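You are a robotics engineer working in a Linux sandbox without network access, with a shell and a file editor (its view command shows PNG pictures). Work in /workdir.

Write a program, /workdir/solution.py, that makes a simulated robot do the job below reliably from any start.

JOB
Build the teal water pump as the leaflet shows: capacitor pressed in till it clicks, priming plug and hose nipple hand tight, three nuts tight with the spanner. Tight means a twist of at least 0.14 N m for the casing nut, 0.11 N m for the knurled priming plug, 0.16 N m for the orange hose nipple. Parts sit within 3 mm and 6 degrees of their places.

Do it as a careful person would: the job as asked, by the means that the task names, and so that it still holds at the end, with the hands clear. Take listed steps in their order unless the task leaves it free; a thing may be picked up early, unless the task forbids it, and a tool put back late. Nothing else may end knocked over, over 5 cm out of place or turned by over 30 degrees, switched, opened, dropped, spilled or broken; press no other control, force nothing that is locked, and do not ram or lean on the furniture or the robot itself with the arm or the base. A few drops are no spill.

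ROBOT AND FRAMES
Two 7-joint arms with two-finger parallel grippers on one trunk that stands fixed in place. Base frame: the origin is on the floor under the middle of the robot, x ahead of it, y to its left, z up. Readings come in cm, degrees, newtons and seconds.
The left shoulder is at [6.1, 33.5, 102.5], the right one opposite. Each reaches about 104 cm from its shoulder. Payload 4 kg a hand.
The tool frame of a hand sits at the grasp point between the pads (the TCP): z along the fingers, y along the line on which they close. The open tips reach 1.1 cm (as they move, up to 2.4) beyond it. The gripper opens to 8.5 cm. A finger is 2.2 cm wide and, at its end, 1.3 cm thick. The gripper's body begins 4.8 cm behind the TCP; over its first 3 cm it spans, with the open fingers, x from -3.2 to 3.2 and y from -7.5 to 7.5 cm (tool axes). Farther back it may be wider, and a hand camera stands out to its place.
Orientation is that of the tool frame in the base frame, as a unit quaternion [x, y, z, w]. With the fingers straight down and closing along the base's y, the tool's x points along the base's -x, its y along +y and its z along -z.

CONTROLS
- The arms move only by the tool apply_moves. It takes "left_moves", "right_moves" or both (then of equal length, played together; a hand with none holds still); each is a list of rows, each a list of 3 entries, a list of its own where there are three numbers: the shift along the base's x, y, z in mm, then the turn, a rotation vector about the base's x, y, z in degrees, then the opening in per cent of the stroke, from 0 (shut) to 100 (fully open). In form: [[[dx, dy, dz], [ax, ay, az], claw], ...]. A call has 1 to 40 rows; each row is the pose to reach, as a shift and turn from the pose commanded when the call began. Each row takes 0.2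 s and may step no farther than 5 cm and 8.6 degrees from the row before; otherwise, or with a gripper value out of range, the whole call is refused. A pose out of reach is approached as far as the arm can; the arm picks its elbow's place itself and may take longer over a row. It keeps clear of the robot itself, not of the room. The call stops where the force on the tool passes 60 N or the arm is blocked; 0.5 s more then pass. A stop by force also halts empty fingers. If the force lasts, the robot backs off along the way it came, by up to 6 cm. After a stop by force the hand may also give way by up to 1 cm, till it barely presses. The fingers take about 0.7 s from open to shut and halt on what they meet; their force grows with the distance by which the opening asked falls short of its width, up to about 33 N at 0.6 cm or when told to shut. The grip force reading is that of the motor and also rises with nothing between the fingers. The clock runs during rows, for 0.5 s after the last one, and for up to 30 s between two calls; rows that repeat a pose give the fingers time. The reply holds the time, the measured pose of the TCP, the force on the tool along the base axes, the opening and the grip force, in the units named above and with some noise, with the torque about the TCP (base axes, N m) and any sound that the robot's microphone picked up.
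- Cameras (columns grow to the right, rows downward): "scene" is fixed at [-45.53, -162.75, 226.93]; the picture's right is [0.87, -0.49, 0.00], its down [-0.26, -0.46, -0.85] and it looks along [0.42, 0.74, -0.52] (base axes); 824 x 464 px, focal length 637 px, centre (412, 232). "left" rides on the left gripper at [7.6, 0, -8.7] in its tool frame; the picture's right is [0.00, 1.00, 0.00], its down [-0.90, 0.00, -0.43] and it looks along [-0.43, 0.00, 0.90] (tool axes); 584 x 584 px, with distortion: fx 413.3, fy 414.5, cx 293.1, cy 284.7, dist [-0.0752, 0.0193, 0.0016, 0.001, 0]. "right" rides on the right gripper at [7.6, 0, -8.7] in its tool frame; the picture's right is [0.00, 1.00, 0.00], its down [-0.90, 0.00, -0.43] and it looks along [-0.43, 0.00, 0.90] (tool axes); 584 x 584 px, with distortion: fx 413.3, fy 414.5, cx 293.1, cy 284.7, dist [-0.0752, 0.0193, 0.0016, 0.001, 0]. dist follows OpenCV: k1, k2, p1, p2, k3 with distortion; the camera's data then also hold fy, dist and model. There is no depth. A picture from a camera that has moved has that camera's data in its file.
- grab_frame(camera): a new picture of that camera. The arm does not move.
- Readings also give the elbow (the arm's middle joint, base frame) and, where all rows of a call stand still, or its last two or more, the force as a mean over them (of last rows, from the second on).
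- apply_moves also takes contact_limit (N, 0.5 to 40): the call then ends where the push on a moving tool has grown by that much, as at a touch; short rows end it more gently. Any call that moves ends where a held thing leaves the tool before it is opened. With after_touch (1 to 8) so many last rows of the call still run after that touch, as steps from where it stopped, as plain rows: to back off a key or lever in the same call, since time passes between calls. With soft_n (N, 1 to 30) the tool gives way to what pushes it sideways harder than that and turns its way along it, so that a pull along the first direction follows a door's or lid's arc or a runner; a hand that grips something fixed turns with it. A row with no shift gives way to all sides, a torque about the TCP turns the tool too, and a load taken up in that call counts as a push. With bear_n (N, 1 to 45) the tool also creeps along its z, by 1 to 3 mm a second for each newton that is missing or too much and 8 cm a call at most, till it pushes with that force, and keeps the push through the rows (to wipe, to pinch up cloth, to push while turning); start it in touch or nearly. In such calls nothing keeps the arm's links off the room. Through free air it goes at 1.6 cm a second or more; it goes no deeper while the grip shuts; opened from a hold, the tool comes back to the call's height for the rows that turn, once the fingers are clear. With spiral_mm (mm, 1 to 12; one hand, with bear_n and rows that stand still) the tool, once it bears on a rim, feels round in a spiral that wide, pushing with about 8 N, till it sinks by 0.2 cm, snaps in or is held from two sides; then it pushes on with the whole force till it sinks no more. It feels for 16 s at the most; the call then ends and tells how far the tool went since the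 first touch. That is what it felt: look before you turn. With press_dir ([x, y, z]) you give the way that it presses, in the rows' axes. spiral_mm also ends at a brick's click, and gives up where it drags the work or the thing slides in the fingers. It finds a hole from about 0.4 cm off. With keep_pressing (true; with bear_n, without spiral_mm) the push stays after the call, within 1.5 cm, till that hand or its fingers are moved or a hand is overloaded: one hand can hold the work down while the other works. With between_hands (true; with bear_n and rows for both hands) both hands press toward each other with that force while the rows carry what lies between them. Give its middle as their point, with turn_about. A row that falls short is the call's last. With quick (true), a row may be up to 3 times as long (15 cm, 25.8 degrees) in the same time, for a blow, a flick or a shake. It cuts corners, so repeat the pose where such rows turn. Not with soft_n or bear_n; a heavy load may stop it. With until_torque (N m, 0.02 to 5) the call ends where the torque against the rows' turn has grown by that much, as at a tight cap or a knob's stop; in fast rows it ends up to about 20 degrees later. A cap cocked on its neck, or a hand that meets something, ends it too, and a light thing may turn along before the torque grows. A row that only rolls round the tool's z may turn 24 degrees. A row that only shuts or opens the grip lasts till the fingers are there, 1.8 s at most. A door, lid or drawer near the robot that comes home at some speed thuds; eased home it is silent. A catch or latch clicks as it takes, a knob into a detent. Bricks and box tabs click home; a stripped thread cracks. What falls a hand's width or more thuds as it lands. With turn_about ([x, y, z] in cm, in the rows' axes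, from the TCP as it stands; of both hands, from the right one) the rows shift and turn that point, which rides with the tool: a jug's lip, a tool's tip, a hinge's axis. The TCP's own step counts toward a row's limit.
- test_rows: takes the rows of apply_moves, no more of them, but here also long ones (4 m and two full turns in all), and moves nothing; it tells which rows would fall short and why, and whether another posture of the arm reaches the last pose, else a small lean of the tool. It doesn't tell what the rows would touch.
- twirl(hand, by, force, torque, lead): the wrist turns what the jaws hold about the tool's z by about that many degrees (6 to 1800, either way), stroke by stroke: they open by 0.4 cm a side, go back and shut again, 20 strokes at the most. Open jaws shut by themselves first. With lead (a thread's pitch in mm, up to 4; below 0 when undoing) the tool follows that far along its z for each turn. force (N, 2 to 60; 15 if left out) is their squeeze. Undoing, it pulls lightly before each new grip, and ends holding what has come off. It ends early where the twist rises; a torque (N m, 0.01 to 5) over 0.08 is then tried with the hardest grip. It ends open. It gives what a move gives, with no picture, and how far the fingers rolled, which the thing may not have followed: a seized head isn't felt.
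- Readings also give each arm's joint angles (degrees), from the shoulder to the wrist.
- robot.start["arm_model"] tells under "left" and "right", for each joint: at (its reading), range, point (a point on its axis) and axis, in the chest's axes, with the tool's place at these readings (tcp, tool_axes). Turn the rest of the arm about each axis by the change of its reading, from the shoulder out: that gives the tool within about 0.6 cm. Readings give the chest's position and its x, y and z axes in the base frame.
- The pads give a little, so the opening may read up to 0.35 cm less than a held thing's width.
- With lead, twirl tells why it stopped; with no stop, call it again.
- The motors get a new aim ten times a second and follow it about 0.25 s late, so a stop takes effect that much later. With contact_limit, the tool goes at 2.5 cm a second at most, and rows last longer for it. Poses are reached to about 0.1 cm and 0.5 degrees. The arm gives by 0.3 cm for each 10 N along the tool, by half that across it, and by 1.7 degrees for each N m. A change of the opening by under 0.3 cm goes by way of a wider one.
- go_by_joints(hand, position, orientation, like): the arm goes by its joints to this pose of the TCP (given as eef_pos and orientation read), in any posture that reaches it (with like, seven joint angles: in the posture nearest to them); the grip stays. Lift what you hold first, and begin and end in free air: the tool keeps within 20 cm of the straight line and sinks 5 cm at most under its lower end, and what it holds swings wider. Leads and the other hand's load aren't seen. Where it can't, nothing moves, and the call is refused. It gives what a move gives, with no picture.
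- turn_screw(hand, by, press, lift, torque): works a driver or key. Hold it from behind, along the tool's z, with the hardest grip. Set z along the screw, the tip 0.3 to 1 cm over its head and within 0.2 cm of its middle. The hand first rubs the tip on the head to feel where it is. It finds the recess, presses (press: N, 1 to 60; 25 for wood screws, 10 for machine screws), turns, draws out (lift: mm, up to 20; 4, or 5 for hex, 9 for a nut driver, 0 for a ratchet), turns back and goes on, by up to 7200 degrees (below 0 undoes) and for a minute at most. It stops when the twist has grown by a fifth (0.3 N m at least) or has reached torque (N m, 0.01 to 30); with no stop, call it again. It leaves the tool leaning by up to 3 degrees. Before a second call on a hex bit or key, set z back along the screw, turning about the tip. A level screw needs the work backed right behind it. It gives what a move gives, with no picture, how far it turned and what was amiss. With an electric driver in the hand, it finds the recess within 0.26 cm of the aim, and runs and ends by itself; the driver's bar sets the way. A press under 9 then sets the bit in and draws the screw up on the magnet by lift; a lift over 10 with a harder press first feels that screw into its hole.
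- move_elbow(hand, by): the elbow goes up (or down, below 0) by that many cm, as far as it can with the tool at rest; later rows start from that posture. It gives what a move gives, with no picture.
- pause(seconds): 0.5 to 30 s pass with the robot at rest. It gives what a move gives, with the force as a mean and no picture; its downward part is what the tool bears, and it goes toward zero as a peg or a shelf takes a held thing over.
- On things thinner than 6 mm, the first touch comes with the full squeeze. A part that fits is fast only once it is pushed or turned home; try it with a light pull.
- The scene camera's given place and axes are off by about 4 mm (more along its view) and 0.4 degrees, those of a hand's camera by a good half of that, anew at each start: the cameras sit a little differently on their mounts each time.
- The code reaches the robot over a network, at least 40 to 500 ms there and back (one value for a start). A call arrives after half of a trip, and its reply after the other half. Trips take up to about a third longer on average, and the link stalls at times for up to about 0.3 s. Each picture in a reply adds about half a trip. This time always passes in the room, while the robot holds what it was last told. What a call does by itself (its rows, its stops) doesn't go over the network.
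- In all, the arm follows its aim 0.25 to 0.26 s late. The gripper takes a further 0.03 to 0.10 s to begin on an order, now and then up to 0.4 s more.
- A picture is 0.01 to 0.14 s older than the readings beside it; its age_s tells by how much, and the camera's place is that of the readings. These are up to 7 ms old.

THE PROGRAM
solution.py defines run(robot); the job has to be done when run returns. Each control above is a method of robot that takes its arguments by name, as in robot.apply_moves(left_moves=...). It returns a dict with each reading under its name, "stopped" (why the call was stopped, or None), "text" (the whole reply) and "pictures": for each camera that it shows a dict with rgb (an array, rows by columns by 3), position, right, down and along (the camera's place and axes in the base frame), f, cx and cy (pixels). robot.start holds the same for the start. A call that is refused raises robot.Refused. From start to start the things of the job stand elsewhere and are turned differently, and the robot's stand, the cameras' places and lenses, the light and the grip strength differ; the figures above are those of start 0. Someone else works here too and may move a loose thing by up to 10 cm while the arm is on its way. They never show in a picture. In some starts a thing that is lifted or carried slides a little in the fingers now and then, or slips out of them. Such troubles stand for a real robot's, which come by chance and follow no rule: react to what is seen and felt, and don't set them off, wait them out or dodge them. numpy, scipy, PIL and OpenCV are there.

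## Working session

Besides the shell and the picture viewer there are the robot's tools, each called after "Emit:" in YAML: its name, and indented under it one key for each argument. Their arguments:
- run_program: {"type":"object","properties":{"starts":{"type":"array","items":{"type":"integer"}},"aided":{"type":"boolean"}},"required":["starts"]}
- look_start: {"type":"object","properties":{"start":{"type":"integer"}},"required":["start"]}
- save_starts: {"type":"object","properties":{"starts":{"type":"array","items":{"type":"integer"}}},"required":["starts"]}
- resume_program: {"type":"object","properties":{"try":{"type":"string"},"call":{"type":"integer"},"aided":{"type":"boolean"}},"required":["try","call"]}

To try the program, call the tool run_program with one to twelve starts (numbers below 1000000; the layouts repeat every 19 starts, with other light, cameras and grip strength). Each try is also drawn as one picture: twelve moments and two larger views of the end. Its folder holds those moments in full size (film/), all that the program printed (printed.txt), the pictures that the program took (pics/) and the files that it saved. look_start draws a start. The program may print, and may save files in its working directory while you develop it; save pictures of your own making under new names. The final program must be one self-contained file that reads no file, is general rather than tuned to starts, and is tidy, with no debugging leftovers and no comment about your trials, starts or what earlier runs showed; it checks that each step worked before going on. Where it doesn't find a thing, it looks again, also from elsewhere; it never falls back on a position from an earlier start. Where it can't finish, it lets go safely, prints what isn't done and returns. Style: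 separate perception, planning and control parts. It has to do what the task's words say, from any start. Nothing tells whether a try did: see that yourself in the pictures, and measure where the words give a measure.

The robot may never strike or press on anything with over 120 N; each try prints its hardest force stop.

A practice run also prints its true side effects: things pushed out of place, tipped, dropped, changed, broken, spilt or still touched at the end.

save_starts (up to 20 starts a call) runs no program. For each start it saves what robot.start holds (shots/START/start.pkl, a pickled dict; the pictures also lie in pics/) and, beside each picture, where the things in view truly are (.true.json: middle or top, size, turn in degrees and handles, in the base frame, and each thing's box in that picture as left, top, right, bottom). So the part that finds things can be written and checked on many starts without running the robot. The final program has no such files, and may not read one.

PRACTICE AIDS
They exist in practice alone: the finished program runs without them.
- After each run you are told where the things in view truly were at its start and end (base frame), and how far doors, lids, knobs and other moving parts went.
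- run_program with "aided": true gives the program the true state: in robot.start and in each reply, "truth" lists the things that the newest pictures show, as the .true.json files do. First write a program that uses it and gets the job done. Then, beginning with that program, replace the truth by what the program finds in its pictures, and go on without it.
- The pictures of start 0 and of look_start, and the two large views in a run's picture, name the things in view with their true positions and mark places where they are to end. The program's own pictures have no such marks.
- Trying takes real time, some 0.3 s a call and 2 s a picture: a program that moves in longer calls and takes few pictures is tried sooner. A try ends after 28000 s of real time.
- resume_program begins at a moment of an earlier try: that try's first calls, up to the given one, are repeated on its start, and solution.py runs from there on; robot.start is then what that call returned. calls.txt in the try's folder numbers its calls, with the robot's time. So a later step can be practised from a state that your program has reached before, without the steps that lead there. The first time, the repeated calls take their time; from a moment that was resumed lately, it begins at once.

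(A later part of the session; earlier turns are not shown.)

```bash
cd /workdir; sed -n 1,330p dev/src/60_job.py
```

```text
# ======================================================================================
# The job
# ======================================================================================

BENCH_GUESS = 74.0
WORK_AREA = (46.0, 91.0, -4.0, 62.0)
LEVEL_VIEWS = ((54, 42, 36, 0, 25), (70, 44, 36, 0, 25), (68, 14, 36, 0, 25), (52, 14, 32, 0, 25))
SLANTED_VIEWS = ((66, 24, 37, -65, 15), (60, 30, 37, 0, 0), (66, 30, 37, 60, 15), (76, 32, 34, 0, 55))
LOOSE = (HOUSING, CASING, SHIELD, GASKET, IMPELLER, ROTOR, SPANNER, BEARING, NIPPLE, CAPACITOR, SEAL, PLUG)
SURE = 0.45                 # an outline's score that proves a find
LIKELY = 0.3                # the score that confirms a thing where it is expected


@dataclass(eq=False)
class Thing:
    """A loose part: where it was last seen lying and, while it is carried, its pose in the hand."""
    part: Part
    pose: np.ndarray = None
    held: np.ndarray = None
    shun: tuple = ()        # yaws of the hand at which the fingers met something beside it


class Job:
    def __init__(self, robot):
        self.arm = Arm(robot)
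        self.bench = BENCH_GUESS
        self.things = [Thing(part) for part in (*LOOSE, NUT, NUT, NUT)]
        self.pump = None
        self.look = HOUSING             # how the pump looks by now
        self.height = ROTOR.rest + ROTOR.height
        self.carried = None
        self.key = 0.0                  # the turn of the shaft's flat in the housing
        self.nut_yaws = {}

    # ---------------------------------------------------------------- finding things

    def thing(self, part):
        return next(thing for thing in self.things if thing.part is part)

    def clear(self, hang=2.6):
        """The height at which the tool passes over everything with so much hanging below it."""
        return self.bench + self.height + 1.5 + hang

    def sweep(self, stations):
        views = []
        for x, y, distance, yaw, tilt in stations:
            pose = view_pose(np.array([x, y, self.bench]), distance, yaw, tilt)
            self.arm.travel(self.arm.kinematics.within_reach(pose), self.clear())
            views.append(self.arm.look())
        return views

    def taken(self, thing):
        places = [(other.pose, other.part.radius) for other in self.things
                  if other is not thing and other.pose is not None]
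        return places + ([] if self.pump is None else [(self.pump, 5.0)])

    def obstacles(self, thing):
        """Points on top of everything but one thing."""
        others = [(other.part, other.pose) for other in self.things if other is not thing and other.pose is not None]
        others += [(self.look, self.pump), (CAPACITOR, self.pump @ frame(CAPACITOR_SEAT.foot))]
        return np.vstack([place(pose, part.outline.points) for part, pose in others])

    def survey(self):
        """Calibrates the camera and finds the bench and the parts on it."""
        arm = self.arm
        arm.robot.go_by_joints(hand="right", position=[37, -35, 108], orientation=[0, 1, 0, 0])
        level = self.sweep(LEVEL_VIEWS)
        arm.mount = calibrate(level + self.sweep(SLANTED_VIEWS))
        for view in level:
            view.correct(arm.mount)
        heights = []
        for thing in self.things:
            found = detect(level, thing.part, self.bench + thing.part.rest, WORK_AREA, self.taken(thing), rise=0.3)
            if found and found[0][1] > SURE:
                thing.pose = found[0][0]
                heights.append(thing.pose[2, 3] - thing.part.rest)
        if not heights:
            raise Failed("no part of the pump is to be seen")
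        self.bench = float(np.median(heights))
        for thing in self.things:
            if thing.pose is not None:
                thing.pose[2, 3] = self.bench + thing.part.rest
        housing = self.thing(HOUSING)
        if housing.pose is None:
            self.search(housing)
        self.pump = housing.pose
        self.things.remove(housing)

    def find_in(self, views, thing, area):
        """Looks for a thing on its holder and on the bare bench."""
        found = [item for rest in {thing.part.rest, 0.0}
                 for item in detect(views, thing.part, self.bench + rest, area, self.taken(thing))]
        pose, score = max(found, key=lambda item: item[1], default=(None, 0.0))
        if score > SURE:
            thing.pose = pose
        return score > SURE

    def search(self, thing):
        """Looks for a thing all over the bench, from above and then from the sides."""
        self.arm.grip(STROKE)
        for stations in (LEVEL_VIEWS, SLANTED_VIEWS):
            if self.find_in(self.sweep(stations), thing, WORK_AREA):
                return
        raise Failed(f"the {thing.part.name} is not to be found")

    def spot(self, thing):
        """Renews a thing's pose from close by; if it isn't where it was, finds it anew."""
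        view, was, part = self.arm.look(), thing.pose, thing.part
        found = detect([view], part, was[2, 3], around(was, 1.0), count=2)
        if found and found[0][1] > LIKELY:
            pose = found[0][0]
            spin = wrap(yaw_of(pose) - yaw_of(was), part.period) if part.period else 0.0
            thing.pose = upright(pose[:3, 3], yaw_of(was) + spin)
            if gap(pose, was) < 0.6:
                return view
        else:
            self.trace(thing, was)
        raise Failed("it was not where it had been")

    def trace(self, thing, near):
        """Looks for a thing round a place, and then everywhere."""
        arm = self.arm
        thing.pose, thing.shun = None, ()
        self.withdraw()
        arm.travel(arm.kinematics.within_reach(view_pose(np.r_[near[:2, 3], self.bench], 28)), self.clear())
        arm.grip(STROKE)
        if not self.find_in([arm.look()], thing, around(near, 13.0)):
            self.search(thing)

    def sight_pump(self, view):
        """Renews the pump's pose from a picture; if it isn't where it was, finds it anew."""
        if self.carried:
            view = past(view, self.carried.part, self.carried.held)
        pose, score = refine([view], self.look.outline, self.pump, (0.4, 0.4, 0, 0, 0, 3))
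        if score < LIKELY:
            self.find_pump()
            raise Failed("the pump was not where it had been")
        self.pump = pose

    def find_pump(self):
        arm = self.arm
        for yaw, distance in ((0, 22), (-30, 28), (30, 28)):
            pose = view_pose(self.pump[:3, 3] + UP * self.height, distance, yaw)
            if self.carried:
                pose = shifted(pose, polar(-8.0, yaw))
            arm.travel(arm.kinematics.within_reach(pose), self.clear(self.hang()))
            view = arm.look()
            found = detect([view], self.look, self.bench, around(self.pump, 13.0), count=3)
            if found and found[0][1] > LIKELY:
                pose = found[0][0]
                options = [turned(pose, a, pose[:3, 3]) for a in np.arange(0, 360, self.look.period)]
                pose = min(options, key=lambda option: abs(wrap(yaw_of(option) - yaw_of(self.pump))))
                self.pump = refine([view], self.look.outline, pose, (0.3, 0.3, 0, 0, 0, 2))[0]
                return
        raise Failed("the pump is not to be found")

    def overview(self):
        """A picture of the pump from straight above, between the open fingers."""
        pose = view_pose(self.pump[:3, 3] + UP * self.height, 17, yaw_of(self.pump) / 2)
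        self.arm.travel(pose, self.clear())
        self.arm.grip(STROKE)
        return self.arm.look()

    # ---------------------------------------------------------------- handling

    def hang(self):
        """How far below the tool point the fingers or their load reach."""
        return max(2.6, -(self.arm.pose[:3, :3] @ self.carried.held[:3, 3])[2]) if self.carried else 2.6

    def fetch(self, thing, grip, goal=None, period=0.0):
        """Takes a thing up from where it lies, with a grip that will also do at a goal."""
        arm, part = self.arm, thing.part
        if thing.pose is None:
            self.search(thing)
        if part is IMPELLER:
            self.find_flat(thing)
        yaw, tilt = choose_grasp(arm.kinematics, grip, thing.pose, self.obstacles(thing), goal, period, thing.shun)
        if not part.period:
            thing.pose = upright(thing.pose[:3, 3], yaw - grip.yaw)
        on_part = inverse(thing.pose) @ grip.pose(thing.pose[:3, 3], yaw, tilt)
        above = max(0.0, part.height - grip.low) + 0.8
        arm.travel(arm.kinematics.within_reach(raised(thing.pose @ on_part, above + 2.7)), self.clear(),
                   [thing.pose @ on_part])
        arm.grip(grip.width + grip.spare)
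        self.spot(thing)
        grasp = thing.pose @ on_part
        arm.move(raised(grasp, above), pace=0.5, contact_limit=6)
        if arm.stopped or arm.move(grasp, pace=0.25, contact_limit=5) or arm.pose[2, 3] > grasp[2, 3] + 0.25:
            thing.shun += (yaw,)
            raise Failed("the fingers met something")
        arm.settle(grasp, 0.06, 2)
        if abs(arm.grip(0.0) - grip.width) > 0.4:
            arm.grip(grip.width + grip.spare)
            raise Failed("the fingers did not close on it")
        thing.held, self.carried, arm.load = inverse(arm.pose) @ thing.pose, thing, arm.width
        arm.step(UP * 3.0, pace=1.0)
        self.check_hold(arm.look())

    def check_hold(self, view):
        thing = self.carried
        held, score = in_hand(view, thing.part, thing.held)
        if score > 0.2:
            thing.held = held

    def holding(self, pose):
        """The hand's pose that gives the carried thing this pose."""
        return pose @ inverse(self.carried.held)

    def foot_height(self):
        """Of the carried thing, over the bench."""
        return (self.arm.pose @ self.carried.held)[2, 3] - self.bench

    def release(self):
        self.carried = None
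        self.arm.grip(self.arm.width + 0.7)

    def withdraw(self):
        """Takes the hand straight up, off whatever it is at."""
        arm = self.arm
        rise = np.clip(self.clear(self.hang()) - arm.pose[2, 3], 0.0, 25.0)
        if rise > 0.5:
            arm.move(arm.kinematics.within_reach(raised(arm.aim, min(rise, 4.0))), pace=1.5)

    def put_back(self):
        """Sets the carried thing down where it was taken from."""
        arm, thing = self.arm, self.carried
        arm.travel(self.holding(raised(thing.pose, 3.0)), self.clear(self.hang()))
        self.check_hold(arm.look())
        arm.settle(self.holding(raised(thing.pose, 1.2)), 0.06, 3)
        arm.lower(1.2 if thing.part is SPANNER else 1.5, 5)
        self.release()
        self.withdraw()

    def attempt(self, label, action, *arguments, tries=6):
        """Runs a step, and again after a mishap."""
        for _ in range(tries):
            try:
                return action(*arguments)
            except (Failed, self.arm.robot.Refused) as trouble:
                print(f"{label}: {trouble}")
                if isinstance(trouble, Dropped):
                    self.carried.pose, self.carried = None, None
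                self.withdraw()
        raise Failed(label)

    # ---------------------------------------------------------------- moving the pump

    def tow(self, goal):
        """Draws the pump by its cup to where the hand can work on it from straight above."""
        arm = self.arm
        for _ in range(5):
            if stands_at(self.pump, goal):
                return
            if self.carried:
                self.put_back()
            route = tow_path(self.pump, goal)
            lag = np.clip(-0.15 * (yaw_of(self.pump) + yaw_of(route[-1])), -15, 15)

            def at_cup(pump):
                return CUP_GRIP.pose(place(pump, CUP * [1, 1, 0]), yaw_of(pump) + lag)

            back = frame((0, 0, -7))
            arm.travel(at_cup(self.pump) @ back, self.clear(), [at_cup(p) for p in (self.pump, *route[::4], route[-1])])
            arm.grip(CUP_GRIP.width + CUP_GRIP.spare)
            self.sight_pump(arm.look())
            route = tow_path(self.pump, goal)
            if arm.move(at_cup(self.pump), pace=0.5, contact_limit=10):
                raise Failed("the fingers met something at the cup")
            if abs(arm.grip(0.0) - CUP_GRIP.width) < 0.4:
                arm.follow([(at_cup(pump), 0.0) for pump in route + route[-1:] * 2])
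                self.pump = route[-1]
            arm.grip(CUP_GRIP.width + CUP_GRIP.spare)
            arm.move(arm.aim @ back)
            self.find_pump()
        raise Failed("the pump doesn't follow to its working place")

    # ---------------------------------------------------------------- stacking

    def bring(self, seat, yaw):
        """Carries a part over its seat; gives its pose there for a height of its foot."""
        arm, part = self.arm, seat.part

        def above(height):
            return self.pump @ upright([*seat.foot[:2], height], yaw)

        if seat.period:
            yaw += seat.period * round(wrap(yaw_of(arm.pose @ self.carried.held) - yaw_of(above(0))) / seat.period)
        passing = self.height + 0.8
        hover = self.holding(above(passing))
        arm.travel(standoff(hover, 5.0 + part.radius), self.clear(self.hang()),
                   [hover, self.holding(above(seat.foot[2]))])
        view = arm.look()
        self.sight_pump(view)
        self.check_hold(view)
        arm.move(self.holding(above(passing)))
        self.check_hold(arm.look())
        return above

    def set_on(self, seat, above, depth):
        """Lowers the carried part onto the pump until its foot is at a height."""
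        arm = self.arm
        arm.move(self.holding(above(seat.entry + 1.0)), pace=1.5)
        arm.settle(self.holding(above(seat.entry + 0.25)), 0.05, 4)
        if seat.let_go:
            return
        if self.foot_height() > depth + 1.2:
            arm.lower(self.foot_height() - depth - 0.7, 6, 0.2)
        for force in (6, 12):
            arm.lower(self.foot_height() - depth + 0.6, force, 0.08)
            if self.foot_height() < depth + 0.3:
                return
        arm.move(self.holding(above(self.height + 0.8)), pace=0.8)
        raise Failed("it stops short of its seat")

    def in_place(self, seat):
        """Looks whether a part sits in its place."""
        view = self.overview()
        spin = 3 if seat.part.period else 0
        expected = self.pump @ frame(seat.foot)
        if seat.part.period:
            expected = best_yaw([view], seat.part.outline, expected, min(seat.part.period, 60))
        pose, score = refine([view], seat.part.outline, expected, (0.3, 0.3, 0.5, 2, 2, spin), 0.005)
        if score < SURE or gap(pose, expected) > 0.3 or pose[2, 3] > expected[2, 3] + 0.4 or lean_of(pose) > 5:
            return False
        self.things.remove(self.thing(seat.part))
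        self.height = max(self.height, seat.foot[2] + seat.part.height)
        self.look = seat.look or self.look
        return True

    def shaft_yaw(self):
```

```bash
cd /workdir; sed -n 330,600p dev/src/60_job.py
```

```text
    def shaft_yaw(self):
        """The turn of the shaft's flat in the housing, seen against the black seal."""
        views = []
        for side in (3.2, -3.2):
            self.arm.travel(view_pose(place(self.pump, [0, side, SHAFT_TOP]), 14.5), self.bench + SHAFT_TOP + 2.5)
            views.append(self.arm.look())
        pose = best_yaw(views, SHAFT_END, self.pump @ frame(ROTOR_SEAT.foot), 360, 0.03)
        pose = refine(views, SHAFT_END, pose, (0.15, 0.15, 0, 0, 0, 12))[0]
        return wrap(yaw_of(pose) - yaw_of(self.pump))

    def stack(self, seat, station):
        """Puts one part of the stack into its place."""
        arm, part = self.arm, seat.part
        thing = self.thing(part)
        if thing.pose is None and part is not CAPACITOR and self.in_place(seat):
            return
        self.tow(station)
        if not self.carried:
            if part is IMPELLER:
                self.key = self.shaft_yaw()
            self.fetch(thing, seat.grip, self.pump @ upright(seat.foot, self.key * (part is IMPELLER)), seat.period)
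        above = self.bring(seat, self.key * (part is IMPELLER))
        arm.heard = ""
        self.set_on(seat, above, seat.foot[2])
        if part is CAPACITOR:
            self.press_home()
        self.release()
        thing.pose = None
        self.height = max(self.height, seat.foot[2] + part.height)
        self.withdraw()
        if not self.in_place(seat):
            raise Failed("it is not seen in its place")

    def find_flat(self, thing):
        """Looks straight down the impeller's bore for its flat."""
        self.arm.travel(view_pose(thing.pose[:3, 3] + UP * 1.5, 15.5), self.clear())
        self.arm.grip(STROKE)
        view = self.spot(thing)
        thing.pose = with_flat_found(view, thing.pose)

    def press_home(self):
        """Presses the capacitor on until its catch is heard."""
        for force in (9, 13, 0):
            if "snap" in self.arm.heard or "click" in self.arm.heard:
                return
            if force:
                self.arm.lower(0.8, force, 0.05)
        raise Failed("no click was heard")

    # ---------------------------------------------------------------- nuts

    def stud(self, angle, height=0.0):
        return place(self.pump, polar(STUD_CIRCLE, angle, height))

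    def sight_stud(self, view, angle):
        """The middle of a stud's end."""
        pose, score = refine([view], STUD_END, frame(self.stud(angle, STUD_TOP)), (0.2, 0.2, 0, 0, 0, 0), 0.02)
        return pose[:3, 3] if score > SURE else self.stud(angle, STUD_TOP)

    def start_nut(self, angle):
        """Sets a nut on a stud and runs it down with the fingers until it just bears."""
        arm, thing = self.arm, self.thing(NUT)
        self.tow(SCREWING_PLACE)
        outward = wrap(yaw_of(self.pump) + angle)
        middle = wrap(outward, 180)
        side = 1 if abs(outward) < 90 else -1
        if not self.carried:
            self.fetch(thing, Grip(1.3, 0.1, spare=1.0, offset=(side * NUT_OFFSET, 0), period=60))
        axes = hand_axes(middle + NUT_STROKE / 2)

        def over(point):
            return frame(point - axes @ thing.held[:3, 3], axes)

        low = over(self.stud(angle, NUT_SEAT))
        arm.travel(standoff(over(self.stud(angle, self.height + 0.5)), 2.0), self.clear(),
                   [low, turned(low, -NUT_STROKE, low[:3, 3])])
        self.sight_pump(arm.look())
        arm.move(over(self.stud(angle, self.height + 0.5)))
        arm.move(over(self.stud(angle, STUD_TOP + 2.0)))
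        view = arm.look()
        self.check_hold(view)
        arm.settle(over(self.sight_stud(view, angle) + UP * 0.2), 0.035, 5)
        arm.lower(1.1, 3, 0.05)
        if self.foot_height() > STUD_TOP - 0.3:
            raise Failed("it doesn't go over the stud")
        self.run_down(angle, place(arm.pose, thing.held[:3, 3]))
        self.things.remove(thing)
        self.withdraw()

    def run_down(self, angle, centre):
        """Turns the nut in the fingers down stroke by stroke, gripping it anew each time."""
        arm = self.arm
        shut, loose = 0.9, 1.9
        top, room = raised(arm.aim, -0.05), self.foot_height() - NUT_SEAT
        self.carried, arm.load = None, 0.0

        def start(stroke):
            return raised(top, -min(stroke * NUT_LEAD, room - 0.1))

        def regrip(stroke, turned_by=NUT_STROKE):
            return ([(turned(start(stroke), -turned_by, centre), loose)]
                    + arc(start(stroke), centre, -turned_by, 0, 3, loose) + [(start(stroke), shut)])

        stroke = 0
        while stroke < 54:
            if 2 <= stroke < 26:
                rows = []
                for stroke in range(stroke, stroke + 4):
                    rows += arc(start(stroke), centre, 0, -NUT_STROKE, 3, shut) + regrip(stroke)
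                if arm.follow(rows, quick=True):
                    raise Failed("the fingers met something beside the nut")
            else:
                if self.turn_until_firm(start(stroke), centre, shut):
                    if stroke < 2:
                        raise Failed("it binds on the thread")
                    self.nut_yaws[angle] = yaw_of(arm.pose)
                    arm.grip(loose)
                    return
                arm.follow(regrip(stroke), quick=True)
            if abs(arm.width - 1.3) > 0.3:
                raise Failed("it is no longer between the fingers")
            stroke += 1
        raise Failed("it doesn't take the thread")

    def turn_until_firm(self, start, centre, opening):
        """One stroke on a nut; tells whether it has met resistance twice in a row."""
        arm = self.arm
        for _ in range(2):
            done = -wrap(yaw_of(arm.aim) - yaw_of(start))
            rows = 1 + int((NUT_STROKE - done) / 7.6)
            if not arm.follow(arc(start, centre, -done, -NUT_STROKE, rows, opening), until_torque=0.06):
                return False
            arm.grip(1.6)
            arm.grip(opening)
        return True

    def ring_on(self, angle, first, last):
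        """Sets the spanner's ring round a nut; gives the nut's axis."""
        arm, thing = self.arm, self.carried

        def over(centre, height, handle):
            return self.holding(upright([*centre[:2], self.bench + height], handle))

        def handle_for(yaw):
            return first + 4 - (first + 4 - yaw) % 30

        centre, handle = self.stud(angle), handle_for(self.nut_yaws[angle])
        hover = over(centre, STUD_TOP + 0.3, handle)
        if gap(arm.pose @ thing.held, frame(centre)) > 1.0:
            arm.travel(hover, self.clear(), [over(centre, NUT_SEAT, a) for a in (handle, last)])
        else:
            arm.move(hover, spin=8)
        for _ in range(5):
            view = arm.look()
            ring_pose, centre, nut_yaw = sight_ring(view, arm.pose @ thing.held, self.stud(angle, STUD_TOP), handle)
            thing.held = inverse(view.tool) @ ring_pose
            miss = (centre - ring_pose[:3, 3]) * [1, 1, 0]
            askew = wrap(nut_yaw - yaw_of(ring_pose), 30)
            if np.linalg.norm(miss) < 0.05 and abs(askew) < 1.5:
                break
            handle = yaw_of(ring_pose) + askew
            arm.move(shifted(turned(arm.aim, askew, ring_pose[:3, 3]), 0.8 * miss), hold=3)
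        for wiggle in (0, 4, -8, 12, -16):
            arm.move(turned(arm.aim, wiggle, centre))
            arm.step(-UP * (self.foot_height() - 14.1), pace=0.2, hold=1)
            for _ in range(2):
                arm.wait()
                if arm.pitching() > 0.1:
                    break
                arm.step(-UP * 0.2, pace=0.1, hold=1)
            else:
                return centre
            arm.step(UP * (14.5 - self.foot_height()), pace=0.3)
        raise Failed("the ring doesn't go on")

    def tighten(self, angle):
        """Turns a nut with the spanner until it holds the twist; tells how far it turned."""
        arm = self.arm
        self.tow(SCREWING_PLACE)
        if not self.carried:
            self.fetch(self.thing(SPANNER), SPANNER_GRIP)
        first, last = spanner_sweep(arm.kinematics, self.pump, angle)
        total = 0.0
        for _ in range(8):
            centre, tight = self.ring_on(angle, first, last), False
            while not tight and wrap(yaw_of(arm.aim @ self.carried.held) - last) > 2:
                arm.follow(arc(arm.aim, centre, 0, -3, 2, 0.0))
                total += 3
                arm.wait(0.6)
                tight = arm.twist(centre) > NUT_TWIST
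            self.nut_yaws[angle] = yaw_of(arm.pose @ self.carried.held) + 3
            arm.follow(arc(arm.aim, centre, 0, 3, 1, 0.0))
            arm.step(UP * (STUD_TOP + 0.3 - self.foot_height()), pace=0.4)
            if tight:
                self.withdraw()
                return total
        raise Failed("it doesn't get tight")

    # ---------------------------------------------------------------- fittings

    def screw_in(self, seat):
        """Sets a fitting into its port and turns it hand tight."""
        arm, thing = self.arm, self.thing(seat.part)
        self.tow(SCREWING_PLACE)
        if not self.carried:
            self.fetch(thing, seat.grip)
        self.set_on(seat, self.bring(seat, 0.0), seat.entry - 0.4)
        self.carried, arm.load = None, 0.0
        for _ in range(4):
            arm.call("twirl", hand="left", by=1440, force=15, torque=seat.twist, lead=10 * FITTING_LEAD)
            arm.opening = arm.width
            if "rose to the torque" in arm.reply["text"]:
                break
        else:
            raise Failed("it doesn't get tight")
        self.height = max(self.height, seat.foot[2] + seat.part.height)
        self.withdraw()
        if not self.in_place(seat):
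            raise Failed("it is not seen in its place")

    # ---------------------------------------------------------------- the whole

    def steps(self):
        yield "finding the parts", self.survey
        for seat in (CAPACITOR_SEAT, ROTOR_SEAT, BEARING_SEAT, SHIELD_SEAT, GASKET_SEAT, SEAL_SEAT, IMPELLER_SEAT):
            yield f"fitting the {seat.part.name}", self.stack, seat, STACKING_PLACE
        yield "fitting the casing", self.stack, CASING_SEAT, SCREWING_PLACE
        for number, angle in enumerate(STUD_ANGLES, 1):
            yield f"running down nut {number}", self.start_nut, angle
        for again in ("", " again"):
            for number, angle in enumerate(STUD_ANGLES, 1):
                yield f"tightening nut {number}{again}", self.tighten, angle
        yield "putting the spanner back", self.put_back
        for seat in (PLUG_SEAT, NIPPLE_SEAT):
            yield f"screwing in the {seat.part.name}", self.screw_in, seat

    def leave(self):
        """Lets go of what is still held and takes the hand well clear."""
        arm = self.arm
        try:
            if self.carried:
                self.attempt("setting down what is held", self.put_back, tries=2)
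        except Failed:
            self.carried = None
        self.attempt("taking the hand away", arm.travel, frame(PARKING_PLACE + UP * self.bench, hand_axes(0)),
                     self.clear())


def run(robot):
    job = Job(robot)
    steps = list(job.steps())
    try:
        while steps:
            job.attempt(*steps[0])
            del steps[0]
        print("The pump is built.")
    except Failed:
        print("Not done: " + "; ".join(label for label, *_ in steps))
    try:
        job.leave()
    except Failed:
        print("The hand could not be taken away.")
```

```bash
cd /workdir; cat dev/hooks.py dev/pt.py dev/lg.sh dev/sh.py dev/ed.py dev/build.sh dev/e.py; ls runs | tail -30; du -sh runs; df -h /workdir | tail -1
```

```text
# ---------------------------------------------------------------- dev hooks
import pickle, time as _time, os as _os, traceback as _tb, sys as _sys, glob as _glob, builtins as _bi, io as _io
DEV = dict(n=0, k=0, t0=_time.time(), truth=None, T=[], job=None, stop=None)
def fmt(p): return f"({p[0,3]:.2f},{p[1,3]:.2f},{p[2,3]:.2f}) y{yaw_of(p):.1f} l{lean_of(p):.1f}"
def rel(t): return f"p{np.round(t[:3,3],2)} r{np.round(turn_between(np.eye(4),t),1)}"
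_LOG=open('log.txt','w'); _SH=open('shots.pkl','wb')
def log(*a): _bi.print(*a,file=_LOG,flush=True)
def print(*a): _bi.print(*a); log('PRINT',*a)
say=print
def _tr(t): return f"{t['name'].split()[-1]} {t['centre']} y{t.get('yaw')} t{t.get('tilt')}".replace(', ',',')
class Spy:
    def __init__(s, robot): s.r = robot; s.start = robot.start; s.Refused = robot.Refused; s.seen={}
    def __getattr__(s, name):
        f = getattr(s.r, name)
        def g(**kw):
            try: r = f(**kw)
            except s.Refused as e:
                log('REFUSED',name,str(e)[:300]); raise
            DEV['n'] += 1
            if name == 'grab_frame':
                p = dict(r['pictures'][kw['camera']]); l = DEV['last']; tr=r.get('truth'); tr=tr['things'] if isinstance(tr,dict) else tr
                p.update(tcp=l['left_eef_pos'], quat=l['left_orientation'], width=l['left_width'], tag=str(DEV['n']), truth=tr, mount=DEV['job'].arm.mount)
                p['png']=cv2.imencode('.jpg',p.pop('rgb'),[1,96])[1]
                pickle.dump(p,_SH); _SH.flush(); DEV['k']+=1
                new=[_tr(t) for t in tr or [] if _tr(t) not in s.seen]; s.seen.update({x:1 for x in new})
                log(f"#{DEV['n']} picture {DEV['k']-1}", 'T '+'; '.join(new) if new else '')
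            elif 'left_eef_pos' in r:
                DEV['last'] = r
                extra = ' | '.join(l for l in r['text'].split('\n') if not l.startswith(('t:', 'left_', 'right_', 'chest', 'left joints', 'truth','stops so far','hardest')))
                if name=='pause' and not extra and _sys._getframe(3).f_code.co_name=='look': return r
                R = Rotation.from_quat(r['left_orientation']).as_matrix()
                o = {k: v for k, v in kw.items() if k not in ('left_moves', 'position', 'orientation', 'like', 'hand','seconds')}
                last=kw['left_moves'][-1] if 'left_moves' in kw else None
                cmd=f"[{len(kw['left_moves'])}] {np.round(last[0],1).tolist()} r{np.linalg.norm(last[1]):.1f} c{last[2]:.0f}" if last else ''
                log(f"#{DEV['n']} {name[:5]} {cmd} {o or ''} t{r['t']} -> {r['left_eef_pos']} y{bearing_of(R[:,0]):.1f} l{np.degrees(np.arccos(np.clip(-R[2,2],-1,1))):.1f} F{r['left_force']} T{r['left_wrist_torque']} w{r['left_width']} g{r['left_grip_force']} e{r['left_elbow'][1]:.0f} {extra}".replace(', ',','))
            return r
        return g
class _P(pickle.Pickler):
    def persistent_id(s,o): return next(k for k,v in globals().items() if v is o) if isinstance(o,Part) else None
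class _U(pickle.Unpickler):
    def persistent_load(s,n): return globals()[n] if n.isupper() else next(v for v in globals().values() if isinstance(v,Part) and v.name==n)
    def find_class(s,m,n): return globals()[n] if n in ('Thing','Kinematics','Grip') else super().find_class(m,n)
def _plain(t): return None if t is None else dict(t.__dict__)
def checkpoint(job, index):
    a=job.arm; d={k:v for k,v in job.__dict__.items() if k not in ('arm','things','carried')}
    st=dict(job=d, things=[_plain(t) for t in job.things], carried=next((i for i,t in enumerate(job.things) if t is job.carried),None),
            arm={k:v for k,v in a.__dict__.items() if k not in ('robot','kinematics','reply','heard')}, kin=a.kinematics.__dict__, n=DEV['n'], index=index, t=DEV['last']['t'])
    _os.makedirs('ck',exist_ok=True); _P(open(f"ck/{DEV['n']:04d}.pkl",'wb')).dump(st)
def restore(robot):
    r=robot.start
    if 'left_eef_pos' not in r: r=robot.pause(seconds=0.5); DEV['n']+=1
    DEV['last']=r; best=[]
    for fn in _glob.glob('/workdir/runs/*/ck/*.pkl'):
        try: st=_U(open(fn,'rb')).load()
        except Exception: continue
        best.append((np.linalg.norm(st['arm']['pose'][:3,3]-r['left_eef_pos'])+np.abs(st['arm']['angles']-r['left_joint angles']).max()/2+abs(st['t']-r['t'])/20,fn,st))
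    d,fn,st=min(best,key=lambda b:b[0]); log('RESTORED',fn,round(d,2)); DEV['n']+=st['n']
    arm = Arm.__new__(Arm); arm.robot = robot; arm.kinematics = Kinematics.__new__(Kinematics); arm.kinematics.__dict__.update(st['kin'])
    arm.__dict__.update(st['arm']); arm.heard=''; arm.read(r)
    robot.start=dict(r,arm_model=dict(left=dict(at=[0]*7,range=[[0,1]]*7,point=np.ones((7,3)),axis=np.ones((7,3)),tcp=[0,0,0],tool_axes=np.eye(3))))
    job=_Job(robot); job.arm=arm; job.__dict__.update(st['job'])
    job.things=[Thing(**t) for t in st['things']]; job.carried=None if st['carried'] is None else job.things[st['carried']]
    return job, st['index']
def _logged(name, show):
    f=globals()[name]
    def g(*a,**k):
        r=f(*a,**k); c=_sys._getframe(1)
        if 'self' in c.f_locals or c.f_code.co_name in ('sight_ring','<listcomp>'):
            try: log('   ',c.f_code.co_name,name,show(r,*a))
            except Exception as e: log('logfail',e)
        return r
    globals()[name]=g
_logged('refine',lambda r,v,o,p,*a:f"{fmt(r[0])} d{np.round((r[0]-p)[:3,3],2)} dy{wrap(yaw_of(r[0])-yaw_of(p)):.1f} s{r[1]:.2f}")
_logged('detect',lambda r,v,part,*a:part.name+' '+' | '.join(f"{fmt(p)} s{s:.2f}" for p,s in r[:2]))
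_logged('in_hand',lambda r,v,part,h,*a:f"{part.name} {fmt(v.tool@r[0])} change {rel(inverse(h)@r[0])} s{r[1]:.2f}")
_logged('with_flat_found',lambda r,*a:fmt(r))
_logged('choose_grasp',lambda r,*a:r)
_logged('spanner_sweep',lambda r,*a:np.round(r,1))
_logged('calibrate',lambda r,*a:rel(r))
def _method(cls,name,show):
    f=getattr(cls,name)
    def g(s,*a,**k):
        r=f(s,*a,**k); log('   ',name,show(r)); return r
    setattr(cls,name,g)
_method(Job,'foot_height',lambda r:f"{r:.2f}")
_method(Job,'shaft_yaw',lambda r:f"{r:.1f}")
_method(Arm,'twist',lambda r:f"{r:.3f}")
_Job=Job
class _Stop(BaseException): pass
def _make(robot):
    if robot.start.get('t',1)<0.01: job,index=_Job(robot),0
    else: job,index=restore(robot)
    DEV['job']=job; steps=list(job.steps()); job.steps=lambda: steps[index:]
    attempt=job.attempt; labels=[s[0] for s in steps]
    def wrapped(label,*a,**k):
        if label in labels:
            i=labels.index(label); hide=[job.__dict__.pop(n) for n in ('steps','attempt')]
            checkpoint(job,i); job.steps,job.attempt=hide
            log(f"STEP {i} {label} call {DEV['n']} t{DEV['last']['t']} real {_time.time()-DEV['t0']:.0f} cpu {_time.process_time():.0f}")
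            if DEV['stop'] is not None and i>=DEV['stop']: raise _Stop()
        return attempt(label,*a,**k)
    job.attempt=wrapped
    return job
_run=run
def run(robot):
    global Job
    spy = Spy(robot); DEV['last'] = robot.start; Job=_make
    try: (DEV.get('body') or _run)(spy)
    except _Stop: pass
    except Exception: say(_tb.format_exc())
    finally: import resource; say('rss',resource.getrusage(0).ru_maxrss>>10,'real', round(_time.time()-DEV['t0']), 'calls', DEV['n'], 't', DEV['last']['t'], 'cpu', round(_time.process_time()))
# load the program's modules for offline use
import glob,sys,pickle,time
sys.path.insert(0,'/workdir/dev')
from mont import mont
from sh import load
exec(''.join(open(f).read() for f in sorted(glob.glob('/workdir/dev/src/*.py'))))
def mkview(p,mount=None):
    mount=p.get('mount',np.eye(4)) if mount is None else mount
    v=View(p,frame(p['tcp'],Rotation.from_quat(p['quat']).as_matrix()),p['width'],mount); v.tag=p.get('tag'); v.truth=p.get('truth'); return v
def overlay(v,items,scale=2,crop=None,mask=False):
    im=cv2.cvtColor(v.rgb,cv2.COLOR_RGB2BGR).copy()
    if mask: im[cv2.morphologyEx(v.clear,cv2.MORPH_GRADIENT,np.ones((2,2)))>0]=(255,0,255)
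    im=cv2.resize(im,None,fx=scale,fy=scale,interpolation=cv2.INTER_CUBIC); allp=[]
    for o,pose in items:
        P,_=o.seen_from(place(inverse(pose),v.eye)); uv=(v.project(place(pose,P))+.5)*scale-.5; allp.append(uv)
        for u in uv: cv2.circle(im,tuple(np.round(u*4).astype(int)),4,(0,255,0),-1,cv2.LINE_AA,2)
    if crop:
        c=(np.vstack(allp).min(0)+np.vstack(allp).max(0))/2; im=cv2.getRectSubPix(im,(crop,crop),(float(int(c[0])),float(int(c[1]))))
    return im
def fmt(p): return f"({p[0,3]:.2f},{p[1,3]:.2f},{p[2,3]:.2f}) yaw {yaw_of(p):.1f} lean {lean_of(p):.1f}"
NAMES={'teal pump housing':HOUSING,'pump rotor':ROTOR,'pump bearing':BEARING,'end shield':SHIELD,'red gasket':GASKET,'shaft seal':SEAL,'brass impeller':IMPELLER,'teal pump casing':CASING,'pump capacitor':CAPACITOR,'casing nut':NUT,'knurled priming plug':PLUG,'orange hose nipple':NIPPLE,'spanner':SPANNER}
OFF={'teal pump housing':(1.5,0),'end shield':(-0.95,0),'teal pump casing':(-0.8,0.95)}
def true_poses(v):
    out=[]
    for t in v.truth or []:
        p=NAMES.get(t['name'])
        if p is None or t.get('tilt',0)>4: continue
        yaw=t.get('yaw',-90)+90; c=np.array(t['centre'],float); o=OFF.get(t['name'],(0,0))
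        if p is SPANNER: yaw-=90; o=(-7.65,0)
        out.append((p,upright(c+turn(UP,yaw)@[*o,0]-UP*(t['centre'][2]-t['foot_top_z'][0]),yaw)))
    return out
#!/bin/bash
# lg.sh RUN[_startK] [from] [to] [width]
d=$(ls -d /workdir/runs/$(printf '%s' "$1")* | head -1); echo $d
sed -n "/${2:-.}/,/${3:-NEVER}/p" $d/log.txt | sed 's/stopped in row/row/g; s/(left hand)//g; s/the commanded pose is now the measured one/CMD=MEAS/g; s/contact_limit/cl/; s/the commanded pose now lies on the row.s line/CMD=LINE/' | cut -c1-${4:-260}
import pickle,sys,cv2,numpy as np,glob
sys.path.insert(0,'/workdir/dev')
from mont import mont
def load(run,fn='shots.pkl'):
    f=open(sorted(glob.glob(f'/workdir/runs/{run}') or glob.glob(f'/workdir/runs/{run}_*'))[0]+'/'+fn,'rb'); S=[]
    while True:
        try: o=pickle.load(f)
        except Exception: break
        S+= o if isinstance(o,list) else [o]
    for p in S:
        if 'png' in p: p['rgb']=cv2.imdecode(p['png'],1)
    return S
if __name__=='__main__':
    S=load(sys.argv[1]); cols=int(sys.argv[2]); sc=float(sys.argv[3])
    idx=[int(i) for i in sys.argv[4].split(',')] if len(sys.argv)>4 else range(len(S))
    crop=[int(i) for i in sys.argv[5].split(',')] if len(sys.argv)>5 else None
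    ims=[]
    for i in idx:
        im=cv2.cvtColor(S[i]['rgb'],cv2.COLOR_RGB2BGR).copy()
        if crop: im=im[crop[1]:crop[3],crop[0]:crop[2]].copy()
        cv2.putText(im,f"{i} {S[i]['tag']}",(3,14),0,0.5,(0,255,255),1); ims.append(im)
    mont(ims,cols=cols,scale=sc,rot=False)
H='dev/src/10_head.py'; M='dev/src/20_parts.py'; V='dev/src/30_percept.py'; P='dev/src/40_plan.py'; A='dev/src/50_arm.py'; J='dev/src/60_job.py'
def sub(fn,a,b,n=1):
    s=open(fn).read(); assert s.count(a)>=1,(fn,a)
    if n: assert s.count(a)==n,(fn,a,s.count(a))
    open(fn,'w').write(s.replace(a,b))
def block(fn,start,end,new):
    """replace from the line holding start up to (not including) end"""
    s=open(fn).read(); assert s.count(start)==1,(start,s.count(start)); i=s.index(start); j=s.index(end,i+len(start)) if end else len(s)
    open(fn,'w').write(s[:i]+new+s[j:])
#!/bin/bash
# build.sh final | build.sh [extra.py]
cd /workdir
if [ "$1" = final ]; then cat dev/src/*.py > solution.py; else cat dev/src/*.py dev/hooks.py $1 > solution.py; fi
python3 -m py_compile solution.py
DEV['stop']=9
015_start0
016_start0
017_start0
018_start0
019_start0
020_start0
021_start0
022_start0
023_start1
023_start2
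023_start3
023_start4
023_start5
023_start6
024_start0
024_start1
024_start2
024_start3
024_start4
024_start7
025_start1
025_start10
025_start11
025_start12
025_start13
025_start2
025_start5
025_start6
025_start8
025_start9
1011M	runs
/dev/vda        252G  2.5G   79G   3% /
```

```bash
cd /workdir; for k in 1 2 5 6 8 9 10 11 12 13; do echo "== $k"; grep -E "^(STEP|PRINT)" runs/025_start$k/log.txt | cut -c1-150; done
```

```text
== 1
STEP 0 finding the parts call 0 t0.0 real 0 cpu 1
STEP 1 fitting the capacitor call 26 t67.2 real 205 cpu 36
STEP 2 fitting the rotor call 71 t185.2 real 283 cpu 38
PRINT fitting the rotor: the rotor is not to be found
PRINT fitting the rotor: the rotor is not to be found
STEP 3 fitting the bearing call 180 t441.4 real 495 cpu 74
STEP 4 fitting the end shield call 210 t501.9 real 544 cpu 77
STEP 5 fitting the gasket call 240 t567.5 real 599 cpu 82
STEP 6 fitting the shaft seal call 271 t633.0 real 647 cpu 84
STEP 7 fitting the impeller call 302 t693.3 real 694 cpu 86
STEP 8 fitting the casing call 349 t780.4 real 763 cpu 90
STEP 9 running down nut 1 call 406 t912.8 real 903 cpu 98
STEP 10 running down nut 2 call 477 t1129.5 real 1270 cpu 101
PRINT running down nut 2: it doesn't go over the stud
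STEP 11 running down nut 3 call 542 t1326.6 real 1689 cpu 105
PRINT running down nut 3: it doesn't go over the stud
STEP 12 tightening nut 1 call 620 t1536.7 real 2159 cpu 108
STEP 13 tightening nut 2 call 662 t1613.5 real 2359 cpu 110
PRINT tightening nut 2: the ring doesn't go on
PRINT tightening nut 2: the ring doesn't go on
PRINT tightening nut 2: the ring doesn't go on
PRINT tightening nut 2: the ring doesn't go on
PRINT tightening nut 2: the ring doesn't go on
PRINT tightening nut 2: the ring doesn't go on
PRINT Not done: tightening nut 2; tightening nut 3; tightening nut 1 again; tightening nut 2 again; tightening nut 3 again; putting the spanner back; 
PRINT rss 406 real 3752 calls 1081 t 2264.2 cpu 121
== 2
STEP 0 finding the parts call 0 t0.0 real 0 cpu 1
STEP 1 fitting the capacitor call 26 t55.5 real 215 cpu 37
STEP 2 fitting the rotor call 72 t151.5 real 287 cpu 40
STEP 3 fitting the bearing call 105 t209.0 real 339 cpu 44
STEP 4 fitting the end shield call 141 t264.7 real 392 cpu 47
STEP 5 fitting the gasket call 176 t323.0 real 449 cpu 54
STEP 6 fitting the shaft seal call 209 t375.7 real 492 cpu 56
STEP 7 fitting the impeller call 242 t423.1 real 538 cpu 58
STEP 8 fitting the casing call 286 t484.0 real 596 cpu 62
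STEP 9 running down nut 1 call 348 t599.6 real 730 cpu 69
STEP 10 running down nut 2 call 415 t802.3 real 1091 cpu 72
PRINT running down nut 2: the pump was not where it had been
PRINT running down nut 2: the pump was not where it had been
PRINT running down nut 2: the pump was not where it had been
PRINT running down nut 2: the pump was not where it had been
PRINT running down nut 2: the pump was not where it had been
PRINT running down nut 2: the pump was not where it had been
PRINT Not done: running down nut 2; running down nut 3; tightening nut 1; tightening nut 2; tightening nut 3; tightening nut 1 again; tightening nut 2
PRINT setting down what is held: it slipped out of the fingers
PRINT Traceback (most recent call last):
PRINT rss 405 real 1204 calls 468 t 913.0 cpu 79
== 5
STEP 0 finding the parts call 0 t0.0 real 0 cpu 1
STEP 1 fitting the capacitor call 26 t61.8 real 206 cpu 36
STEP 2 fitting the rotor call 73 t175.9 real 285 cpu 40
STEP 3 fitting the bearing call 105 t242.7 real 340 cpu 43
STEP 4 fitting the end shield call 137 t305.8 real 391 cpu 47
STEP 5 fitting the gasket call 171 t375.2 real 449 cpu 52
STEP 6 fitting the shaft seal call 199 t430.7 real 490 cpu 55
STEP 7 fitting the impeller call 230 t486.9 real 538 cpu 57
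STEP 8 fitting the casing call 272 t558.2 real 598 cpu 61
STEP 9 running down nut 1 call 330 t687.2 real 730 cpu 68
STEP 10 running down nut 2 call 401 t901.4 real 1073 cpu 71
PRINT running down nut 2: the pump was not where it had been
PRINT running down nut 2: the pump was not where it had been
PRINT running down nut 2: the pump was not where it had been
PRINT running down nut 2: the pump was not where it had been
PRINT running down nut 2: the pump was not where it had been
PRINT running down nut 2: the pump was not where it had been
PRINT Not done: running down nut 2; running down nut 3; tightening nut 1; tightening nut 2; tightening nut 3; tightening nut 1 again; tightening nut 2
PRINT rss 413 real 1208 calls 461 t 1044.5 cpu 78
== 6
STEP 0 finding the parts call 0 t0.0 real 0 cpu 1
STEP 1 fitting the capacitor call 26 t57.0 real 201 cpu 37
PRINT fitting the capacitor: it stops short of its seat
PRINT fitting the capacitor: it stops short of its seat
PRINT fitting the capacitor: it stops short of its seat
PRINT fitting the capacitor: it stops short of its seat
PRINT fitting the capacitor: it stops short of its seat
PRINT fitting the capacitor: it stops short of its seat
PRINT Not done: fitting the capacitor; fitting the rotor; fitting the bearing; fitting the end shield; fitting the gasket; fitting the shaft seal; fit
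PRINT rss 228 real 389 calls 152 t 284.5 cpu 46
== 8
STEP 0 finding the parts call 0 t0.0 real 0 cpu 1
STEP 1 fitting the capacitor call 26 t58.3 real 191 cpu 35
PRINT fitting the capacitor: it stops short of its seat
PRINT fitting the capacitor: it stops short of its seat
PRINT fitting the capacitor: it stops short of its seat
PRINT fitting the capacitor: it stops short of its seat
PRINT fitting the capacitor: it stops short of its seat
PRINT fitting the capacitor: it stops short of its seat
PRINT Not done: fitting the capacitor; fitting the rotor; fitting the bearing; fitting the end shield; fitting the gasket; fitting the shaft seal; fit
PRINT rss 233 real 388 calls 150 t 312.7 cpu 43
== 9
STEP 0 finding the parts call 0 t0.0 real 0 cpu 1
STEP 1 fitting the capacitor call 26 t63.1 real 199 cpu 36
STEP 2 fitting the rotor call 71 t173.0 real 273 cpu 39
STEP 3 fitting the bearing call 100 t231.0 real 321 cpu 42
STEP 4 fitting the end shield call 130 t286.6 real 371 cpu 46
PRINT fitting the end shield: it was not where it had been
STEP 5 fitting the gasket call 173 t371.1 real 441 cpu 54
STEP 6 fitting the shaft seal call 200 t423.0 real 479 cpu 56
STEP 7 fitting the impeller call 229 t473.7 real 523 cpu 58
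STEP 8 fitting the casing call 271 t542.8 real 582 cpu 61
STEP 9 running down nut 1 call 331 t668.0 real 709 cpu 68
STEP 10 running down nut 2 call 398 t879.4 real 1074 cpu 71
PRINT running down nut 2: it is no longer between the fingers
PRINT running down nut 2: the nut is not to be found
PRINT running down nut 2: the nut is not to be found
PRINT running down nut 2: the nut is not to be found
PRINT running down nut 2: the nut is not to be found
PRINT running down nut 2: the nut is not to be found
PRINT Not done: running down nut 2; running down nut 3; tightening nut 1; tightening nut 2; tightening nut 3; tightening nut 1 again; tightening nut 2
PRINT rss 405 real 1418 calls 591 t 1284.2 cpu 102
== 10
STEP 0 finding the parts call 0 t0.0 real 0 cpu 1
STEP 1 fitting the capacitor call 26 t52.5 real 189 cpu 36
STEP 2 fitting the rotor call 75 t155.7 real 263 cpu 39
PRINT fitting the rotor: the elbow would swing out too far
STEP 3 fitting the bearing call 112 t222.4 real 321 cpu 43
STEP 4 fitting the end shield call 145 t275.7 real 371 cpu 46
STEP 5 fitting the gasket call 180 t336.5 real 428 cpu 53
STEP 6 fitting the shaft seal call 212 t388.8 real 470 cpu 55
PRINT fitting the shaft seal: the fingers did not close on it
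PRINT fitting the shaft seal: it was not where it had been
PRINT fitting the shaft seal: it slipped out of the fingers
STEP 7 fitting the impeller call 305 t528.9 real 597 cpu 62
STEP 8 fitting the casing call 353 t597.2 real 653 cpu 65
STEP 9 running down nut 1 call 413 t706.9 real 774 cpu 73
STEP 10 running down nut 2 call 478 t893.6 real 1081 cpu 76
PRINT running down nut 2: the fingers met something beside the nut
PRINT running down nut 2: the nut is not to be found
PRINT running down nut 2: the nut is not to be found
PRINT running down nut 2: the nut is not to be found
PRINT running down nut 2: the nut is not to be found
PRINT running down nut 2: the nut is not to be found
PRINT Not done: running down nut 2; running down nut 3; tightening nut 1; tightening nut 2; tightening nut 3; tightening nut 1 again; tightening nut 2
PRINT rss 406 real 1399 calls 669 t 1232.2 cpu 108
== 11
STEP 0 finding the parts call 0 t0.0 real 0 cpu 1
STEP 1 fitting the capacitor call 26 t53.6 real 175 cpu 38
STEP 2 fitting the rotor call 71 t150.6 real 255 cpu 41
PRINT fitting the rotor: the rotor is not to be found
PRINT fitting the rotor: the rotor is not to be found
PRINT fitting the rotor: the rotor is not to be found
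PRINT fitting the rotor: the rotor is not to be found
PRINT fitting the rotor: the rotor is not to be found
PRINT fitting the rotor: the rotor is not to be found
PRINT Not done: fitting the rotor; fitting the bearing; fitting the end shield; fitting the gasket; fitting the shaft seal; fitting the impeller; fitt
PRINT rss 234 real 588 calls 258 t 521.8 cpu 110
== 12
STEP 0 finding the parts call 0 t0.0 real 0 cpu 1
STEP 1 fitting the capacitor call 26 t55.3 real 189 cpu 37
STEP 2 fitting the rotor call 73 t158.0 real 270 cpu 40
PRINT fitting the rotor: the elbow would swing out too far
STEP 3 fitting the bearing call 106 t219.9 real 324 cpu 44
STEP 4 fitting the end shield call 140 t275.4 real 374 cpu 47
PRINT fitting the end shield: the fingers did not close on it
PRINT fitting the end shield: it was not where it had been
STEP 5 fitting the gasket call 199 t375.4 real 463 cpu 56
STEP 6 fitting the shaft seal call 227 t423.6 real 500 cpu 58
STEP 7 fitting the impeller call 257 t470.8 real 544 cpu 60
PRINT fitting the impeller: the fingers met something
STEP 8 fitting the casing call 323 t573.4 real 640 cpu 65
STEP 9 running down nut 1 call 384 t694.5 real 770 cpu 72
STEP 10 running down nut 2 call 455 t891.9 real 1101 cpu 75
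PRINT running down nut 2: the pump was not where it had been
STEP 11 running down nut 3 call 508 t1041.2 real 1351 cpu 78
PRINT running down nut 3: it doesn't go over the stud
PRINT running down nut 3: it doesn't go over the stud
PRINT running down nut 3: it doesn't go over the stud
PRINT running down nut 3: it doesn't go over the stud
PRINT running down nut 3: it doesn't go over the stud
PRINT running down nut 3: it doesn't go over the stud
PRINT Not done: running down nut 3; tightening nut 1; tightening nut 2; tightening nut 3; tightening nut 1 again; tightening nut 2 again; tightening n
PRINT setting down what is held: a place is out of the arm's reach
PRINT setting down what is held: a place is out of the arm's reach
PRINT rss 406 real 1674 calls 623 t 1201.6 cpu 85
== 13
STEP 0 finding the parts call 0 t0.0 real 0 cpu 1
STEP 1 fitting the capacitor call 26 t60.9 real 202 cpu 37
STEP 2 fitting the rotor call 72 t173.5 real 279 cpu 40
STEP 3 fitting the bearing call 103 t234.8 real 326 cpu 44
STEP 4 fitting the end shield call 136 t296.2 real 378 cpu 47
STEP 5 fitting the gasket call 168 t361.8 real 434 cpu 54
PRINT fitting the gasket: it is not seen in its place
PRINT fitting the gasket: the gasket is not to be found
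PRINT fitting the gasket: the gasket is not to be found
PRINT fitting the gasket: the gasket is not to be found
PRINT fitting the gasket: the gasket is not to be found
PRINT fitting the gasket: the gasket is not to be found
PRINT Not done: fitting the gasket; fitting the shaft seal; fitting the impeller; fitting the casing; running down nut 1; running down nut 2; running 
PRINT rss 397 real 713 calls 353 t 743.7 cpu 78
```

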